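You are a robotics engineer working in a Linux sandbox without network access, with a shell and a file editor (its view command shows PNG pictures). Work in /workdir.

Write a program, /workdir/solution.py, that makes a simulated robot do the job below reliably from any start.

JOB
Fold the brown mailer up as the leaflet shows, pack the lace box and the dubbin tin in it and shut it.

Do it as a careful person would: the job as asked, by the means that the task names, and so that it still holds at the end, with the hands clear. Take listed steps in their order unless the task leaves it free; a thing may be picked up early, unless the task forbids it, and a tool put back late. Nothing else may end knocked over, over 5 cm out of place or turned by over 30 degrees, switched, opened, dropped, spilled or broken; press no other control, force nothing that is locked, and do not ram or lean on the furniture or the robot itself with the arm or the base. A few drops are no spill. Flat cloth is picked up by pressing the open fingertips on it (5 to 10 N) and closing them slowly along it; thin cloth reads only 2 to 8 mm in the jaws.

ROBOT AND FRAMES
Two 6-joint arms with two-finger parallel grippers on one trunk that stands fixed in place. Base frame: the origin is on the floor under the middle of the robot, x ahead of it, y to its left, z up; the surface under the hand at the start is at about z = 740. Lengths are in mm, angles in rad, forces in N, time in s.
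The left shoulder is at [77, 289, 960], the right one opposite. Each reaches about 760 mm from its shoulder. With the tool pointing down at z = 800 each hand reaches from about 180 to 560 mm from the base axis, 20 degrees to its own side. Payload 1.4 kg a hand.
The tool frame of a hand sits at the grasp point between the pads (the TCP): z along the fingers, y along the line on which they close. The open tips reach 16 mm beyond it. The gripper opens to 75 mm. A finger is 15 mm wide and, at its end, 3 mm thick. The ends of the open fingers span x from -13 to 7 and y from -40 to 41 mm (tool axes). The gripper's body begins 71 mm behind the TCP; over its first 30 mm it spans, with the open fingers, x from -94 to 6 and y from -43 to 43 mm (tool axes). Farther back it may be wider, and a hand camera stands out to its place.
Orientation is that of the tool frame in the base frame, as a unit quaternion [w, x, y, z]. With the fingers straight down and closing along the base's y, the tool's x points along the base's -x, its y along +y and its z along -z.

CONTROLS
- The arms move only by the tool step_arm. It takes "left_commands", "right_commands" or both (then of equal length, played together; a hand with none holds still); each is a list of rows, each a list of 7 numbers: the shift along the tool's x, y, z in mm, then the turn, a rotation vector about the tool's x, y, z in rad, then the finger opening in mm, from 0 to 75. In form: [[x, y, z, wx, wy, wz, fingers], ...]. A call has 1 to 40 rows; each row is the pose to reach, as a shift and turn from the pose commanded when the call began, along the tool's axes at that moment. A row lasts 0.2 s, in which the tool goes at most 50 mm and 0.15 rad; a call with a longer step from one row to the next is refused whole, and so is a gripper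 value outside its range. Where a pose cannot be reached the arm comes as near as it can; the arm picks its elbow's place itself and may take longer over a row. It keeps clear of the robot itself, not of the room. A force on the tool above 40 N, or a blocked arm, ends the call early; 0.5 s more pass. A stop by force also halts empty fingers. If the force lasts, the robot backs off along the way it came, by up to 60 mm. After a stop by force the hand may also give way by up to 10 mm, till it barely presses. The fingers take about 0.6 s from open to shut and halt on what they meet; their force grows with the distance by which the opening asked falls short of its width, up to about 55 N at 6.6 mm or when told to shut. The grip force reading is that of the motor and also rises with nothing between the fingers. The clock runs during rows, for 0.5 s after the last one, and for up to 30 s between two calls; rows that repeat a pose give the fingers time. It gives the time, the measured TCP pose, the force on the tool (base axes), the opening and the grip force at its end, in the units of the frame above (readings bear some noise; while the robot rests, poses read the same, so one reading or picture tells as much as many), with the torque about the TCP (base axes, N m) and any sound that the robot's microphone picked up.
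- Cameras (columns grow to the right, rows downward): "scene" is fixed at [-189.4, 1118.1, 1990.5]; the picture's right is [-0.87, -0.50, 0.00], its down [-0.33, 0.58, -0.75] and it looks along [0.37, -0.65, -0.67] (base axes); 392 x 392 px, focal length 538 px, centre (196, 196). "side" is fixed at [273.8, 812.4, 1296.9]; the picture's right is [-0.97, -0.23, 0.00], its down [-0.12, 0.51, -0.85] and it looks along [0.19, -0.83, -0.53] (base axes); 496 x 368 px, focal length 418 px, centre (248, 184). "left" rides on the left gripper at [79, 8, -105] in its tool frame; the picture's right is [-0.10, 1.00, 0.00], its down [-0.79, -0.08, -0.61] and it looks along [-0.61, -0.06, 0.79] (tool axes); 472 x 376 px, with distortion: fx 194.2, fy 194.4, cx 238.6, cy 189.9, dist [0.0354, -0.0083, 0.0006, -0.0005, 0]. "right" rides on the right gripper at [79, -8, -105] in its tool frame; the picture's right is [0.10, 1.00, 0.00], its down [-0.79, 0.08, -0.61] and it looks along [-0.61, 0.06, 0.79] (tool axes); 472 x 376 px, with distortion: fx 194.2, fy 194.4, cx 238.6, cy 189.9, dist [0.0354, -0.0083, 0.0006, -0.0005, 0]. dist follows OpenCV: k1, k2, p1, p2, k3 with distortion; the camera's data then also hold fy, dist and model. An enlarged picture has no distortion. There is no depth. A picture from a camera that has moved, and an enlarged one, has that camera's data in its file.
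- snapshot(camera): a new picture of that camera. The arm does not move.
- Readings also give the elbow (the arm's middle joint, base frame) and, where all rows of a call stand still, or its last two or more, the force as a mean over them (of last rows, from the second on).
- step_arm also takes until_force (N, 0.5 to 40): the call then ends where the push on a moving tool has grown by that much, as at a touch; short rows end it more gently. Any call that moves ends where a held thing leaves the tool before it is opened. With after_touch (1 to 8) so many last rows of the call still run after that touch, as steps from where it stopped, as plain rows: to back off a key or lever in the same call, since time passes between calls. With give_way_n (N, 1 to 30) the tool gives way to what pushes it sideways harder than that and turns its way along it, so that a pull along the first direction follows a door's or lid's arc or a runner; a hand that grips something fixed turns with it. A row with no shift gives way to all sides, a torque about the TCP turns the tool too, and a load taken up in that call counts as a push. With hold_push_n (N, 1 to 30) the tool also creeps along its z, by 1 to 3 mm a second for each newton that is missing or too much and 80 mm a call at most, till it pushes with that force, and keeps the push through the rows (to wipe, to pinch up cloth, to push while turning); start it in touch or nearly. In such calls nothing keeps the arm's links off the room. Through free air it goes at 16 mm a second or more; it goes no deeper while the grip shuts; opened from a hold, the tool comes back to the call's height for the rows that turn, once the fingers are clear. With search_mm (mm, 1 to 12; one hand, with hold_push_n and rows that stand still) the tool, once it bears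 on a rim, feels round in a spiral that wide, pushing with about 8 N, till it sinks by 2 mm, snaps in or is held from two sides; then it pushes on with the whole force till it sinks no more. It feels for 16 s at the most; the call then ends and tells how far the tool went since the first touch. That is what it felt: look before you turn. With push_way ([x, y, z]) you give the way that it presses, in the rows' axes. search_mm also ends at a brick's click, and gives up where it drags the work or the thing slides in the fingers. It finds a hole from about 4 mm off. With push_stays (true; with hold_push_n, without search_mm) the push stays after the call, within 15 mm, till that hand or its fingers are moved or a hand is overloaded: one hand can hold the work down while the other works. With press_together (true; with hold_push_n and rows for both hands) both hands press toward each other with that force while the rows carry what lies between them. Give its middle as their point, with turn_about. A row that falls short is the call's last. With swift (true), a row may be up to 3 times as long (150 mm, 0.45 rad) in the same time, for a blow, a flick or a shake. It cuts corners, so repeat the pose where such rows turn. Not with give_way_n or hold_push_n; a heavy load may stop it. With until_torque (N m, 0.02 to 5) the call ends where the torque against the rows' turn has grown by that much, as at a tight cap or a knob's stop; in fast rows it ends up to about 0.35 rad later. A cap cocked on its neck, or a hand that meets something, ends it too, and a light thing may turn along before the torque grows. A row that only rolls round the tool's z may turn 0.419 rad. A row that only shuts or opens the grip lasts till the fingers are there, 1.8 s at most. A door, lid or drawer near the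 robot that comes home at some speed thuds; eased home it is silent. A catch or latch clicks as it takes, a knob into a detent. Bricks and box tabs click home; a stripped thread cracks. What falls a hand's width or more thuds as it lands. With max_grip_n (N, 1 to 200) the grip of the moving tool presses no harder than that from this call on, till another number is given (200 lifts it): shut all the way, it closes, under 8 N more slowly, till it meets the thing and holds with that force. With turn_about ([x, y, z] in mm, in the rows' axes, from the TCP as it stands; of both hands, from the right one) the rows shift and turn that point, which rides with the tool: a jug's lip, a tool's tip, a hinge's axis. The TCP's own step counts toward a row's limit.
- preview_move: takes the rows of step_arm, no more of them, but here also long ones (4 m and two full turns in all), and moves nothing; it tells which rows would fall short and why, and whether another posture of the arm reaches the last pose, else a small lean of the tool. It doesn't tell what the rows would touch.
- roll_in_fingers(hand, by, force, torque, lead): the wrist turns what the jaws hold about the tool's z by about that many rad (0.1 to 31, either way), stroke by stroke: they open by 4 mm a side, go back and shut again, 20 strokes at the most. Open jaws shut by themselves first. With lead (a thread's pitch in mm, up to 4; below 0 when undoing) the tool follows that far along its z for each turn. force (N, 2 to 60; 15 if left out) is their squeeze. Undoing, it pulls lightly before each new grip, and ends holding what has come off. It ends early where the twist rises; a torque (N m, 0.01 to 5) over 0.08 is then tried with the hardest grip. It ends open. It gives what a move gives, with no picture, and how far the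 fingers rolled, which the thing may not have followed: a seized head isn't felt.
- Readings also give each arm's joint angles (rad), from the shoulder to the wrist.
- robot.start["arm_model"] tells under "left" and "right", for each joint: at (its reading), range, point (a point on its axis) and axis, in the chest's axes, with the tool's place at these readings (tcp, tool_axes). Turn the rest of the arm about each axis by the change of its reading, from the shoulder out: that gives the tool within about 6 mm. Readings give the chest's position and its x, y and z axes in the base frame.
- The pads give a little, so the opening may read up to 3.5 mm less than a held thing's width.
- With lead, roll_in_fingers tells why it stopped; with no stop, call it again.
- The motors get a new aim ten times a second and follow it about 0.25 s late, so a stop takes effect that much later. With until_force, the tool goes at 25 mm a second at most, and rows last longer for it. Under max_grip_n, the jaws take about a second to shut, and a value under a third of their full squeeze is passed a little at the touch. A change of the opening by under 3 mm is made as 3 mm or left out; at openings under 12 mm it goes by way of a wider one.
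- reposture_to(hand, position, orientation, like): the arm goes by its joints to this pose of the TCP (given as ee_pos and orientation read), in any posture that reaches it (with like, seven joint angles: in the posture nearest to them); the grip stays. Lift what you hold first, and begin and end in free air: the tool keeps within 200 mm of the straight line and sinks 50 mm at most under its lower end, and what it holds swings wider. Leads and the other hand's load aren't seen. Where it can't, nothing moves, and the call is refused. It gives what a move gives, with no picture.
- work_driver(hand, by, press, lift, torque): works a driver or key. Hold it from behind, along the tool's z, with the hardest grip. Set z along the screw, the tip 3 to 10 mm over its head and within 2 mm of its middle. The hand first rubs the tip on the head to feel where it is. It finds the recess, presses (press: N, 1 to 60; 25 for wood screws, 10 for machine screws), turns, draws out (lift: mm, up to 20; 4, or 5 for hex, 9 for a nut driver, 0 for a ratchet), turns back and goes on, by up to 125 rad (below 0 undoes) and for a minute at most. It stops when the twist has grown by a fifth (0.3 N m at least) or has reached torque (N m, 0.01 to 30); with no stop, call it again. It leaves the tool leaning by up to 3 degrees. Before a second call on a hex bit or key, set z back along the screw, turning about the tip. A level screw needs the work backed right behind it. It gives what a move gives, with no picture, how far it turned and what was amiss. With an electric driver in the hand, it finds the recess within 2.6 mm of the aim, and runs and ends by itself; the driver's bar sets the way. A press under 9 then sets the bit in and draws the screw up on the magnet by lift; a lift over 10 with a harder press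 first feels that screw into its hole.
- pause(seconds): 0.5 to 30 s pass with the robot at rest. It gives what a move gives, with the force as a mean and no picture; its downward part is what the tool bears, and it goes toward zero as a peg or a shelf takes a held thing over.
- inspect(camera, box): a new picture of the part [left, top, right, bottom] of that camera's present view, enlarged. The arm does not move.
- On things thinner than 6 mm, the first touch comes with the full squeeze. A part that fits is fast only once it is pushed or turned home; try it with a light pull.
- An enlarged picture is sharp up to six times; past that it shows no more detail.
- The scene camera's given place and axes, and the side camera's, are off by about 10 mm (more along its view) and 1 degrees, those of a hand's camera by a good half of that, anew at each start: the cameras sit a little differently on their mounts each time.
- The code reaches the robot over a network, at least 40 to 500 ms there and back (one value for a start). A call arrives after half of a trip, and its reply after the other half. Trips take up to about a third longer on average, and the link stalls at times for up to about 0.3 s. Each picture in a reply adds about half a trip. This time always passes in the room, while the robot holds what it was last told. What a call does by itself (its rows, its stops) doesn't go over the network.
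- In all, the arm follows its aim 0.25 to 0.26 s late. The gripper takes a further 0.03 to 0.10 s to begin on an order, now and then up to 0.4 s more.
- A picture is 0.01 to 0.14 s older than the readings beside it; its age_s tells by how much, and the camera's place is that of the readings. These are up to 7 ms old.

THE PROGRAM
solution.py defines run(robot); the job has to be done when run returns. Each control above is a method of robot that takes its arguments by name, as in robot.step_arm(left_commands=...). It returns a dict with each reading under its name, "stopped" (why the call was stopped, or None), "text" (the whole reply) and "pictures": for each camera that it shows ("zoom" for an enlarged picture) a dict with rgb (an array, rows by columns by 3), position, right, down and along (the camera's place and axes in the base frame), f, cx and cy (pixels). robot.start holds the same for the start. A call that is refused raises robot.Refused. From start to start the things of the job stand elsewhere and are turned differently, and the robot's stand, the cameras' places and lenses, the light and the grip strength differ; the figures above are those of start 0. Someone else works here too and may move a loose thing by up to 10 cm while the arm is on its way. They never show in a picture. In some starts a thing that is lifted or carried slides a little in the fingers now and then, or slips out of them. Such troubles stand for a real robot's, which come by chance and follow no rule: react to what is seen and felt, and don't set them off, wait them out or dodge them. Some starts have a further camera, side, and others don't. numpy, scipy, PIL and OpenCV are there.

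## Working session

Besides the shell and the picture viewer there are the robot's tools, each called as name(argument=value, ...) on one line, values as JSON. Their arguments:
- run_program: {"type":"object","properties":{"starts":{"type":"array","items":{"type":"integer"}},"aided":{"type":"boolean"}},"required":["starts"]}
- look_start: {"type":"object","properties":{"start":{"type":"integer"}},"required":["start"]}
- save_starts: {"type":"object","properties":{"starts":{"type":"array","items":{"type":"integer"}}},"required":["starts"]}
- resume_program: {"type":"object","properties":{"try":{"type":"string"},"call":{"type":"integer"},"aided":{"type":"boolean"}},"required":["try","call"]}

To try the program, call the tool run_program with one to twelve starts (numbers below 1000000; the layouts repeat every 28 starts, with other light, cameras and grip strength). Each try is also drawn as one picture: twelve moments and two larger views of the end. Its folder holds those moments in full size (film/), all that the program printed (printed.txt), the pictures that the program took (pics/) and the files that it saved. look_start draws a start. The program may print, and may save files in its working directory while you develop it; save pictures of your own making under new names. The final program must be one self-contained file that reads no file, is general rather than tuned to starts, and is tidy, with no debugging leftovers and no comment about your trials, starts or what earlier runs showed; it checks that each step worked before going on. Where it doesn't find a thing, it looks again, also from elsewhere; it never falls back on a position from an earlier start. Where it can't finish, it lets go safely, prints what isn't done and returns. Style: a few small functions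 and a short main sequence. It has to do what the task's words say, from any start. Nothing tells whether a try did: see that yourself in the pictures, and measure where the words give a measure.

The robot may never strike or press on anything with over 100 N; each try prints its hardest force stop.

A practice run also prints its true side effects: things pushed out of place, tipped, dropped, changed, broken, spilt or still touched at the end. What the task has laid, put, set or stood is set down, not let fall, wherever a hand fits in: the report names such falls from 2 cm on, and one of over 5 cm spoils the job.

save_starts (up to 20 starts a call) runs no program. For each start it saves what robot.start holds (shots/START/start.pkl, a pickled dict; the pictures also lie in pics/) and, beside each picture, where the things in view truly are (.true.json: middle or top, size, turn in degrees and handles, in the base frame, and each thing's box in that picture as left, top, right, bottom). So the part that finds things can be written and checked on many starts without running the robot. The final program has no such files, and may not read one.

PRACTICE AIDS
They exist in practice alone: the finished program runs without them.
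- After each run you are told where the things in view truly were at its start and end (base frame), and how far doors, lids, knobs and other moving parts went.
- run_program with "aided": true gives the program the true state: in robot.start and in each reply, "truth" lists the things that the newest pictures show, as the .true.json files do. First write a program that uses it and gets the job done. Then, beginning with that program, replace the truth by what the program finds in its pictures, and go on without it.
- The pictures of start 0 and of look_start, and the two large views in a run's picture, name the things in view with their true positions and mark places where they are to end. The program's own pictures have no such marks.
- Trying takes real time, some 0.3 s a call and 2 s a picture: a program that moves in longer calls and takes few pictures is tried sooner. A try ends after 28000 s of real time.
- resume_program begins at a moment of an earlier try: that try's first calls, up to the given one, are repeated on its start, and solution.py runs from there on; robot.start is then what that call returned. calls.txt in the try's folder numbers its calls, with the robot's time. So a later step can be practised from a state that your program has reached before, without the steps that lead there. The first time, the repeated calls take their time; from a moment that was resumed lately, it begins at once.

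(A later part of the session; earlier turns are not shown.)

```bash
cd /workdir && ls -la . src && cat b.sh
```

```text
.:
total 1336
drwxr-xr-x 11 agent agent   4096 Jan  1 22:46 .
drwxr-xr-x 22 root  root    4096 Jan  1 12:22 ..
drwxr-xr-x  2 agent agent   4096 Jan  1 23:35 __pycache__
-rwxr-xr-x  1 agent agent    146 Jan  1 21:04 b.sh
drwxr-xr-x  2 agent agent   4096 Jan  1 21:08 cache
-rw-r--r--  1 agent agent 655379 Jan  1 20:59 cal2.pkl
-rw-r--r--  1 agent agent 577442 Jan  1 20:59 cal41.pkl
-rw-r--r--  1 agent agent   3879 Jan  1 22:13 clear.py
drwxr-xr-x  2 agent agent   4096 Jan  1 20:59 dev
-rw-r--r--  1 agent agent   1284 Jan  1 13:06 geo.py
-rw-r--r--  1 agent agent   2000 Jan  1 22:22 kit.py
-rw-r--r--  1 agent agent   1100 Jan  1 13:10 last.py
-rw-r--r--  1 agent agent    765 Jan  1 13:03 mont.py
drwxr-xr-x  2 agent agent   4096 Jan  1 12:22 pics
drwxr-xr-x 33 agent agent   4096 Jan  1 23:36 runs
drwxr-xr-x 30 agent agent   4096 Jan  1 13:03 shots
-rw-r--r--  1 agent agent  38983 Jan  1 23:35 solution.py
drwxr-xr-x  2 agent agent   4096 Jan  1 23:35 src
drwxr-xr-x  3 agent agent   4096 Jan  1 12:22 start0
-rw-r--r--  1 agent agent    454 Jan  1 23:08 t.py
-rw-r--r--  1 agent agent    307 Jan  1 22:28 t1.py
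-rw-r--r--  1 agent agent   1684 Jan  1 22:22 t2.py
-rw-r--r--  1 agent agent    505 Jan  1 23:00 t3.py
drwxr-xr-x  2 agent agent   4096 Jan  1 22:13 v

src:
total 88
drwxr-xr-x  2 agent agent 4096 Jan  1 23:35 .
drwxr-xr-x 11 agent agent 4096 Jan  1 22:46 ..
-rw-r--r--  1 agent agent 1290 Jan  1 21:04 a_geom.py
-rw-r--r--  1 agent agent 7834 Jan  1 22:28 b_arm.py
-rw-r--r--  1 agent agent 7314 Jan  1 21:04 c_vis.py
-rw-r--r--  1 agent agent 1952 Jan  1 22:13 d_card.py
-rw-r--r--  1 agent agent 6279 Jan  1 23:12 dev.py
-rw-r--r--  1 agent agent 4885 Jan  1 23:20 e_see.py
-rw-r--r--  1 agent agent 8083 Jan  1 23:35 f_bench.py
-rw-r--r--  1 agent agent 1712 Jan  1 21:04 x1.py
-rw-r--r--  1 agent agent 1455 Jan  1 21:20 x2.py
-rw-r--r--  1 agent agent 1685 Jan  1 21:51 x3.py
-rw-r--r--  1 agent agent 2324 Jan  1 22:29 x4.py
-rw-r--r--  1 agent agent 1223 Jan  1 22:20 x5.py
-rw-r--r--  1 agent agent 1013 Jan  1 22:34 x6.py
-rw-r--r--  1 agent agent 1346 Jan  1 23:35 x7.py
-rw-r--r--  1 agent agent 1474 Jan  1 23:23 x8.py
#!/bin/bash
cd /workdir; cat src/[a-w]_*.py src/dev.py $(for a in "$@"; do echo src/$a.py; done) > solution.py; python3 -m py_compile solution.py
```

```bash
cd /workdir && cat src/a_geom.py src/b_arm.py src/c_vis.py src/d_card.py
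```

```text
import cv2
import numpy as np
from scipy.ndimage import map_coordinates
from scipy.optimize import least_squares
from scipy.spatial.transform import Rotation

inv, norm = np.linalg.inv, np.linalg.norm


class Failed(Exception):
    """A step that could not be completed."""


# ---------------------------------------------------------------- poses

def pose(p=(0, 0, 0), R=np.eye(3)):
    T = np.eye(4)
    T[:3, :3], T[:3, 3] = R, p
    return T


def rot(v):
    return cv2.Rodrigues(np.array(v, float))[0]


def rotvec(R):
    return Rotation.from_matrix(R).as_rotvec()


def rx(deg):
    return rot([np.radians(deg), 0, 0])


def ry(deg):
    return rot([0, np.radians(deg), 0])


def rz(deg):
    return rot([0, 0, np.radians(deg)])


def apply(T, P):
    return np.asarray(P, float) @ T[:3, :3].T + T[:3, 3]


def twist(x):
    """A small displacement: three shifts in mm and three turns in degrees."""
    return pose(x[:3], rot(np.radians(x[3:6])))


def untwist(T):
    return np.r_[T[:3, 3], np.degrees(rotvec(T[:3, :3]))]


def between(A, B, t):
    return pose(A[:3, 3] + t * (B[:3, 3] - A[:3, 3]), A[:3, :3] @ rot(t * rotvec(A[:3, :3].T @ B[:3, :3])))


def heading(T):
    return np.degrees(np.arctan2(T[1, 0], T[0, 0]))


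def wrap(deg):
    return (deg + 180) % 360 - 180


# ---------------------------------------------------------------- arms

SIDE = {'left': 1, 'right': -1}
OTHER = {'left': 'right', 'right': 'left'}
Q_LOW = np.array([-2.58, -1.535, .035, -1.535, .035, -2.059])
Q_HIGH = np.array([3.02, 2.059, 3.054, 1.535, 3.106, 2.059])
MASSES = [(1, (0, 0, 132), 1.47), (2, (-54, 0, 121), .98), (3, (-54, 0, 58), .47), (4, (0, 0, 5), .4), (5, (0, 0, 60), .75)]
SOFTNESS = np.array([.0038, .004, .0035, .056, .05, .05])
FLEX = np.radians([.05, .05, .05, .4, .4, .4])
DOWN = np.diag([-1., 1, -1])
TIP = pose((0, 0, 16))


def joint_axes(s):
    return np.array([(0, 0, -s), (0, 1, 0), (0, 1, 0), (0, 1, 0), (-s, 0, 0), (0, 0, -s)], float)


def links(s, q):
    """The frames of the six links and of the TCP; s is 1 for the left arm and -1 for the right."""
    places = [(60, 300 * s, 960), (20, 0, 0), (0, 0, 264), (-60, 0, 245), (0, 0, 74), (0, 0, 0)]
    T, out = np.eye(4), []
    for p, axis, angle in zip(places, joint_axes(s), q - [0, 0, 0, 0, np.pi / 2, 0]):
        T = T @ pose(p, rot(axis * angle))
        out.append(T)
    return out + [T @ pose((44, 0, 166.6))]


def solve_joints(s, T):
    """The joint angles for a TCP pose, and their margin in rad (negative where it is out of reach)."""
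    R = T[:3, :3]
    w = T[:3, 3] - R @ [44, 0, 166.6] - [60, 300 * s, 960]
    azimuth = np.arctan2(w[1], w[0])
    Z = rot([0, 0, -azimuth])
    w, z = Z @ w, Z @ R[:, 2]
    pitch, yaw = np.arctan2(z[0], z[2]) % (2 * np.pi), np.arcsin(np.clip(z[1], -1, 1))
    r, u, fore = w[0] - 74 * np.sin(pitch) - 20, w[2] - 74 * np.cos(pitch), np.hypot(60, 245)
    c = (r * r + u * u - 264 ** 2 - fore ** 2) / (2 * 264 * fore)
    bend = np.arccos(np.clip(c, -1, 1))
    shoulder = np.arctan2(r, u) - np.arctan2(fore * np.sin(bend), 264 + fore * np.cos(bend))
    elbow = bend + np.arctan2(60, 245)
    M = (rot([0, pitch, 0]) @ rot([-yaw, 0, 0])).T @ Z @ R
    q = np.array([-s * azimuth, shoulder, elbow, pitch - shoulder - elbow, np.pi / 2 + s * yaw, -s * np.arctan2(M[1, 0], M[0, 0])])
    return q, min((q - Q_LOW).min(), (Q_HIGH - q).min(), bend - .3 if c < 1 else .7 - c)


def gravity_torque(s, q):
    L = links(s, q)
    weights = np.array([[*apply(L[k], p), 1] for k, p, _ in MASSES]) * np.array([[m] for *_, m in MASSES])
    beyond = np.cumsum(weights[::-1], 0)[::-1]
    torque = np.zeros(6)
    for j in range(1, 5):
        x, y, _ = beyond[j - 1, :3] - beyond[j - 1, 3] * L[j][:3, 3]
        torque[j] = L[j][:3, :3] @ joint_axes(s)[j] @ [-y, x, 0] * 9.81e-3
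    return torque


class Arm:
    """One arm with its errors: joint zeros (6), camera mount (6), foot (3) and sag (2)."""
    SPREAD = np.array([2.] * 6 + [4, 6, 7, 1.5, 1.5, 2.] + [3, 6, 1.5] + [.02, .2])

    def __init__(self, name, start):
        self.name, self.s, self.errors = name, SIDE[name], np.zeros(17)
        self.given_mount = inv(self.read(start)) @ camera_pose(start['pictures'][name])
        self.command, self.gap = self.read(start), start[name + '_finger_gap']

    def read(self, reply):
        w, x, y, z = reply[self.name + '_orientation']
        return pose(reply[self.name + '_ee_pos'], Rotation.from_quat([x, y, z, w]).as_matrix())

    def joints(self, reply):
        return np.delete(np.array(reply[self.name + '_joint angles'], float), 2)

    def bend(self, q, e):
        give = np.repeat([.05 + e[15], .5 + e[16]], 3)
        return np.radians(e[:6] + give * gravity_torque(self.s, q))

    def true(self, q, e=None):
        """Where the fingertips really are at these joint readings."""
        e = self.errors if e is None else e
        return pose(e[12:15]) @ links(self.s, q + self.bend(q, e))[-1] @ TIP

    def mount(self, e=None):
        """The camera in the fingertip frame."""
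        return inv(TIP) @ self.given_mount @ twist((self.errors if e is None else e)[6:12])

    def solve(self, T):
        """The joint readings that put the fingertips at T, and their margin."""
        q, margin = solve_joints(self.s, pose(-self.errors[12:15]) @ T @ inv(TIP))
        q = q - self.bend(q, self.errors)
        return q, min(margin, (q - Q_LOW).min(), (Q_HIGH - q).min())

    def aim(self, T):
        q, margin = self.solve(T)
        if margin < 0:
            raise Failed(f'the {self.name} hand cannot reach {np.round(T[:3, 3])} {np.round(q, 2)}')
        return links(self.s, q)[-1]

    def torques(self, q, force, point=(0, 0, 0)):
        L = links(self.s, q)
        tip = apply(L[-1] @ TIP, point)
        return np.array([L[j][:3, :3] @ axis @ np.cross(tip - L[j][:3, 3], force) for j, axis in enumerate(joint_axes(self.s))]) / 1000

    def pressing(self, T, force, point=(0, 0, 0)):
        """The pose to ask for so that the soft arm, with its fingertips at T, presses with this force at a point of them."""
        q = self.solve(T)[0]
        return self.true(q + SOFTNESS * self.torques(q, force, point))

    def target(self):
        return self.true(solve_joints(self.s, self.command)[0])

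    def swing(self, A, B):
        """A path from A to B that is straight in the joints."""
        a, b = self.solve(A)[0], self.solve(B)[0]
        return [self.true(a + (b - a) * t) for t in np.linspace(0, 1, int(abs(a - b).max() / .1) + 2)[1:-1]] + [B]


def spaced(A, path, step, turn):
    out = []
    for B in path:
        n = int(max(norm(B[:3, 3] - A[:3, 3]) / step, norm(rotvec(A[:3, :3].T @ B[:3, :3])) / turn) - 1e-6) + 1
        out += [between(A, B, (k + 1) / n) for k in range(n)]
        A = B
    return out


class Rig:
    """Both arms, moved by the true poses of their fingertips."""

    def __init__(self, robot):
        self.robot, self.reply = robot, robot.start
        self.arms = {h: Arm(h, robot.start) for h in SIDE}

    def at(self, h):
        arm, q = self.arms[h], self.arms[h].joints(self.reply)
        return arm.true(q + FLEX * arm.torques(q, self.force(h)))

    def force(self, h):
        return np.array(self.reply[h + '_contact_force'])

    def move(self, paths, gaps=None, step=30, turn=.12, rest=0, **options):
        """Plays paths (hand: pose or list of poses) together; returns why the robot stopped, if it did."""
        rows = {}
        for h in {**paths, **(gaps or {})}:
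            arm, path = self.arms[h], paths.get(h)
            arm.gap = (gaps or {}).get(h, arm.gap)
            path = [] if path is None else spaced(arm.target(), path if isinstance(path, list) else [path], step, turn)
            rows[h] = [arm.aim(T) for T in path] or [arm.command]
        n = max(map(len, rows.values())) + rest
        for k in range(0, n, 40):
            if self.play({h: (r + r[-1:] * n)[k:min(n, k + 40)] for h, r in rows.items()}, options):
                return self.reply['stopped']

    def play(self, rows, options):
        commands = {}
        for h, path in rows.items():
            steps = [inv(self.arms[h].command) @ T for T in path]
            commands[h + '_commands'] = [np.r_[T[:3, 3], rotvec(T[:3, :3]), self.arms[h].gap].tolist() for T in steps]
        self.reply = self.robot.step_arm(**commands, **options)
        for h, path in rows.items():
            self.arms[h].command = self.arms[h].read(self.reply) if self.reply['stopped'] else path[-1]
        return self.reply['stopped']

    def look(self, camera):
        """A new picture; that of a hand's camera carries the arm's joint readings."""
        picture = self.robot.snapshot(camera=camera)['pictures'][camera]
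        if camera in SIDE:
            picture.update(hand=camera, joints=self.arms[camera].joints(self.reply))
        return picture

    def eye(self, picture, e=None):
        """Where the camera of this picture really was."""
        if 'hand' not in picture:
            return camera_pose(picture)
        arm = self.arms[picture['hand']]
        return arm.true(picture['joints'], e) @ arm.mount(e)


# ---------------------------------------------------------------- the flat blank and the cameras

TABLE, CARD = 740., 3.
HALF = np.array([
    (0, -111), (7, -113.5), (10.5, -121.7), (95, -121.7), (95, -120), (125, -118), (150, -103.5), (150, -66), (146, -62),
    (98, -62), (98, -60.3), (161.5, -60.3), (161.5, -56.8), (229, -53.8), (229, -43), (232, -42), (232, -22), (229, -21),
    (229, 21), (232, 22), (232, 42), (229, 43), (229, 53.8), (161.5, 56.8), (161.5, 60.3), (98, 60.3), (98, 62), (146, 62),
    (150, 66), (150, 103.5), (125, 118), (95, 120), (88, 123), (101, 128.5), (113, 137.5), (128, 153.5), (141, 173),
    (141, 212), (88, 229), (87.5, 236.4), (82, 236.4), (82, 275), (80, 283), (76, 289), (70, 292.5), (63, 293.5), (0, 293.5)])
OUTLINE = np.vstack([HALF, (HALF * [-1, 1])[-2:0:-1]])


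def camera_pose(c):
    return pose(c['position'], Rotation.from_matrix(np.c_[c['right'], c['down'], c['along']]).as_matrix())


def pixels(c, P):
    """Projects points given in the camera's frame."""
    z = np.maximum(P[..., 2], 1.)
    x, y = P[..., 0] / z, P[..., 1] / z
    if 'dist' in c:
        k, r = c['dist'], np.minimum(x * x + y * y, 3.)
        g = 1 + k[0] * r + k[1] * r * r
        x, y = x * g + 2 * k[2] * x * y + k[3] * (r + 2 * x * x), y * g + k[2] * (r + 2 * y * y) + 2 * k[3] * x * y
    return np.stack([c['f'] * x + c['cx'] - .5, c.get('fy', c['f']) * y + c['cy'] - .5], -1)


def sample(image, u):
    return map_coordinates(image, [u[..., 1], u[..., 0]], order=1, cval=np.nan)


def shades(c):
    """How brown (above 0) or teal (below 0) each pixel is, and its red level."""
    if 'shades' not in c:
        rgb = cv2.GaussianBlur(c['rgb'].astype(np.float32), (0, 0), .6)
        c['shades'] = (rgb[..., 0] - rgb[..., 1]) / (rgb.sum(2) + 20), rgb[..., 0]
    return c['shades']


def rim(polygon, step=4.):
    """Points along the longer edges of a polygon, with their outward normals."""
    P, N = [], []
    for a, b in zip(polygon, np.roll(polygon, -1, 0)):
        length = norm(b - a)
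        if length >= 8:
            n = int(length / step)
            P += [[*(a + (b - a) * (k + .5) / n), 0] for k in range(n)]
            N += [[(b - a)[1] / length, (a - b)[0] / length, 0]] * n
    return np.array(P), np.array(N)


def across(c, X, P, along, out, reach):
    """Short pixel lines across a model's edge: their middles, directions, offsets and points."""
    u = pixels(c, apply(X, P))
    t = pixels(c, apply(X, P + along)) - u
    n = np.c_[t[:, 1], -t[:, 0]] / (norm(t, axis=1)[:, None] + 1e-9)
    n *= np.sign(((pixels(c, apply(X, P + out)) - u) * n).sum(1))[:, None]
    s = np.arange(-reach - 4, reach + 4.1, .5)
    return u, n, s[8:-8], u[:, None] + n[:, None] * s[None, :, None]


def peak(d, s):
    """The offset and height of the top of each row of d."""
    d = np.nan_to_num(d)
    i, k = np.arange(len(d)), np.clip(d.argmax(1), 1, d.shape[1] - 2)
    a, b, c = d[i, k - 1], d[i, k], d[i, k + 1]
    return s[k] + .25 * np.clip((a - c) / np.minimum(a - 2 * b + c, -1e-6), -1, 1), b


def card_edges(c, X, P, N, reach):
    """Where the picture turns from card to table across these edge points."""
    u, n, s, lines = across(c, X, P, np.cross([0, 0, 1], N), N, reach)
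    hue, red = (sample(m, lines) for m in shades(c))
    drop = np.where((hue[:, 2:-14] > .02) & (hue[:, 16:] < -.05), 1 - red[:, 9:-7] / red[:, 7:-9], 0)
    offset, height = peak(drop, s)
    ok = (height > .08) & (apply(X, P)[:, 2] > 20)
    return P[ok], (u + n * offset[:, None])[ok], n[ok]


def edge_misses(c, X, edges):
    P, found, n = edges
    return ((pixels(c, apply(X, P)) - found) * n).sum(1)


def fit_outline(c, X, reaches=(26, 20, 14, 10, 6, 4, 3, 2)):
    """Refines X, the flat blank in the camera's frame; also gives the weight matrix of its error."""
    P, N = rim(OUTLINE)
    P, N = (v[(abs(abs(P[:, 1]) - 61) > 2) | (abs(P[:, 0]) > 150)] for v in (P, N))
    for reach in reaches:
        edges = card_edges(c, X, P, N, reach)
        if len(edges[0]) < 70:
            return None
        hold = np.repeat([reach * .1 if reach > 5 else .02, .05], 3)
        fit = least_squares(lambda x: np.r_[edge_misses(c, twist(x) @ X, edges), x * hold], np.zeros(6), loss='cauchy', f_scale=reach / 5)
        X = twist(fit.x) @ X
    if np.median(abs(fit.fun[:-6])) > .5:
        return None
    spread = inv(fit.jac.T @ fit.jac) * 1.5 ** 2 + np.diag([.6, .6, .6, .15, .15, .15]) ** 2
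    return X, np.linalg.cholesky(inv(spread)).T


def finger_edges(arm, pictures):
    """The outline of the open fingers in the hand's pictures, which ties the camera to the fingertips."""
    c = pictures[0]
    green = cv2.GaussianBlur(np.mean([p['rgb'][..., 1] for p in pictures], 0), (0, 0), .6)
    z = np.r_[np.arange(-24., -3, 2), np.arange(-62., -31, 2)]
    side = np.c_[0 * z + 6, 37.5 + np.interp(z, [-68, -27, 0], [24.4, 7.4, 3.1]), z]
    slope = np.c_[0 * z, np.where(z > -27, -.16, -.41), 0 * z + 1]
    P = np.vstack([side, [(6, 39.2, .3)] * 6])
    along = np.vstack([slope, [(0, 1, 0)] * 6])
    out = np.array([(0, 1, 0)] * len(z) + [(0, 0, 1)] * 6)
    P, along, out = (np.vstack([v, v * [1, -1, 1]]) for v in (P, along, out))
    X = inv(arm.mount())
    for reach in (24, 16, 10, 5, 3):
        u, n, s, lines = across(c, X, P, along, out, reach)
        g = sample(green, lines)
        offset, height = peak((g[:, 10:-6] - g[:, 6:-10]) / g[:, 6:-10], s)
        ok = (height > .1) & ((out[:, 2] == 0) | (reach < 12))
        edges = P[ok], (u + n * offset[:, None])[ok], n[ok]
        fit = least_squares(lambda x: np.r_[edge_misses(c, twist(x) @ X, edges), x * np.repeat([.1, .5], 3)], np.zeros(6), loss='cauchy', f_scale=reach / 5)
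        X = twist(fit.x) @ X
    return edges


def on_table(x):
    """The mailer's frame from its place and heading: x to its right, y to its back, z up from the top of its floor."""
    return pose((x[0], x[1], TABLE + CARD), rz(x[2]))


def calibrate(rig, views, M):
    """Fits both arms' errors and the blank's place to views (picture, blank in the camera, weight)."""
    own = {h: [v[0] for v in views if v[0]['hand'] == h] for h in SIDE}
    fingers = {h: finger_edges(rig.arms[h], own[h]) for h in SIDE}

    def misses(x):
        e = {'left': x[3:20], 'right': x[20:]}
        out = [W @ untwist(inv(rig.eye(c, e[c['hand']])) @ on_table(x) @ inv(X)) for c, X, W in views]
        for h, arm in rig.arms.items():
            out += [e[h] / Arm.SPREAD, edge_misses(own[h][0], inv(arm.mount(e[h])), fingers[h])]
        return np.concatenate(out)

    fit = least_squares(misses, np.r_[M[:2, 3], heading(M), np.zeros(34)], loss='soft_l1', f_scale=1.5, ftol=1e-4)
    rig.arms['left'].errors, rig.arms['right'].errors = fit.x[3:20], fit.x[20:]
    return on_table(fit.x), np.sqrt((fit.fun[:6 * len(views)].reshape(-1, 6) ** 2).mean(1))


def hand(h, p, lean=0., tip=0., roll=0.):
    """A fingertip pose, written for the right hand (the left is its mirror image) with x to the right and y ahead.
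    At rest the fingers point down and the camera faces the robot. roll swings the camera to the hand's own side,
    then lean points the fingers at the middle and tip points them away from the robot."""
    s = -SIDE[h]
    return pose((s * p[0], p[1], p[2]), rx(tip) @ ry(s * lean) @ rz(s * roll + 90) @ DOWN)


# ---------------------------------------------------------------- the mailer's panels

def panels():
    """Each panel's parent, a point of its crease, its way outward and its outline, all on the flat blank."""
    def whole(half):
        return half + [(-x, y) for x, y in half[::-1]]

    out = {'floor': (None, (0, 0), (0, 1), whole([(98, -59), (98, 59)])),
           'front': ('floor', (0, -59), (0, -1), whole([(10.5, -121.7), (95, -121.7), (95, -59)])),
           'back': ('floor', (0, 59), (0, 1), whole([(95, 59), (95, 122)])),
           'lid': ('back', (0, 122), (0, 1), whole([(87.5, 122), (87.5, 236.4)])),
           'tuck': ('lid', (0, 236.4), (0, 1), whole([(82, 236.4), (82, 275), (76, 289), (63, 293.5)]))}
    ear = [(95, 62), (146, 62), (150, 66), (150, 103.5), (125, 118), (95, 120)]
    for h, s in SIDE.items():
        for name, parent, shape in (
                ('outer', 'floor', [(98.3, -60.3), (161.3, -60.3), (161.3, 60.3), (98.3, 60.3)]),
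                ('top', h + ' outer', [(161.3, -56.8), (168.1, -56.8), (168.1, 56.8), (161.3, 56.8)]),
                ('inner', h + ' top', [(168.1, -56.5), (229, -53.8), (229, 53.8), (168.1, 56.5)]),
                ('front ear', 'front', [(x, -y) for x, y in ear[::-1]]), ('back ear', 'back', ear),
                ('wing', 'lid', [(87.3, 123), (101, 128.5), (113, 137.5), (128, 153.5), (141, 173), (141, 212), (87.3, 229)])):
            out[f'{h} {name}'] = (parent, (-s * shape[0][0], 0), (-s, 0), [(-s * x, y) for x, y in shape])
    return out


PANELS = panels()


def folded(name, angles):
    """The move that takes a panel from the flat blank to its place at these crease angles."""
    parent, point, way, _ = PANELS[name]
    if parent is None:
        return np.eye(4)
    crease = pose((*point, -CARD / 2))
    turn = rot(np.radians(angles.get(name, 0.)) * np.array([way[1], -way[0], 0]))
    return folded(parent, angles) @ crease @ pose(R=turn) @ inv(crease)
```

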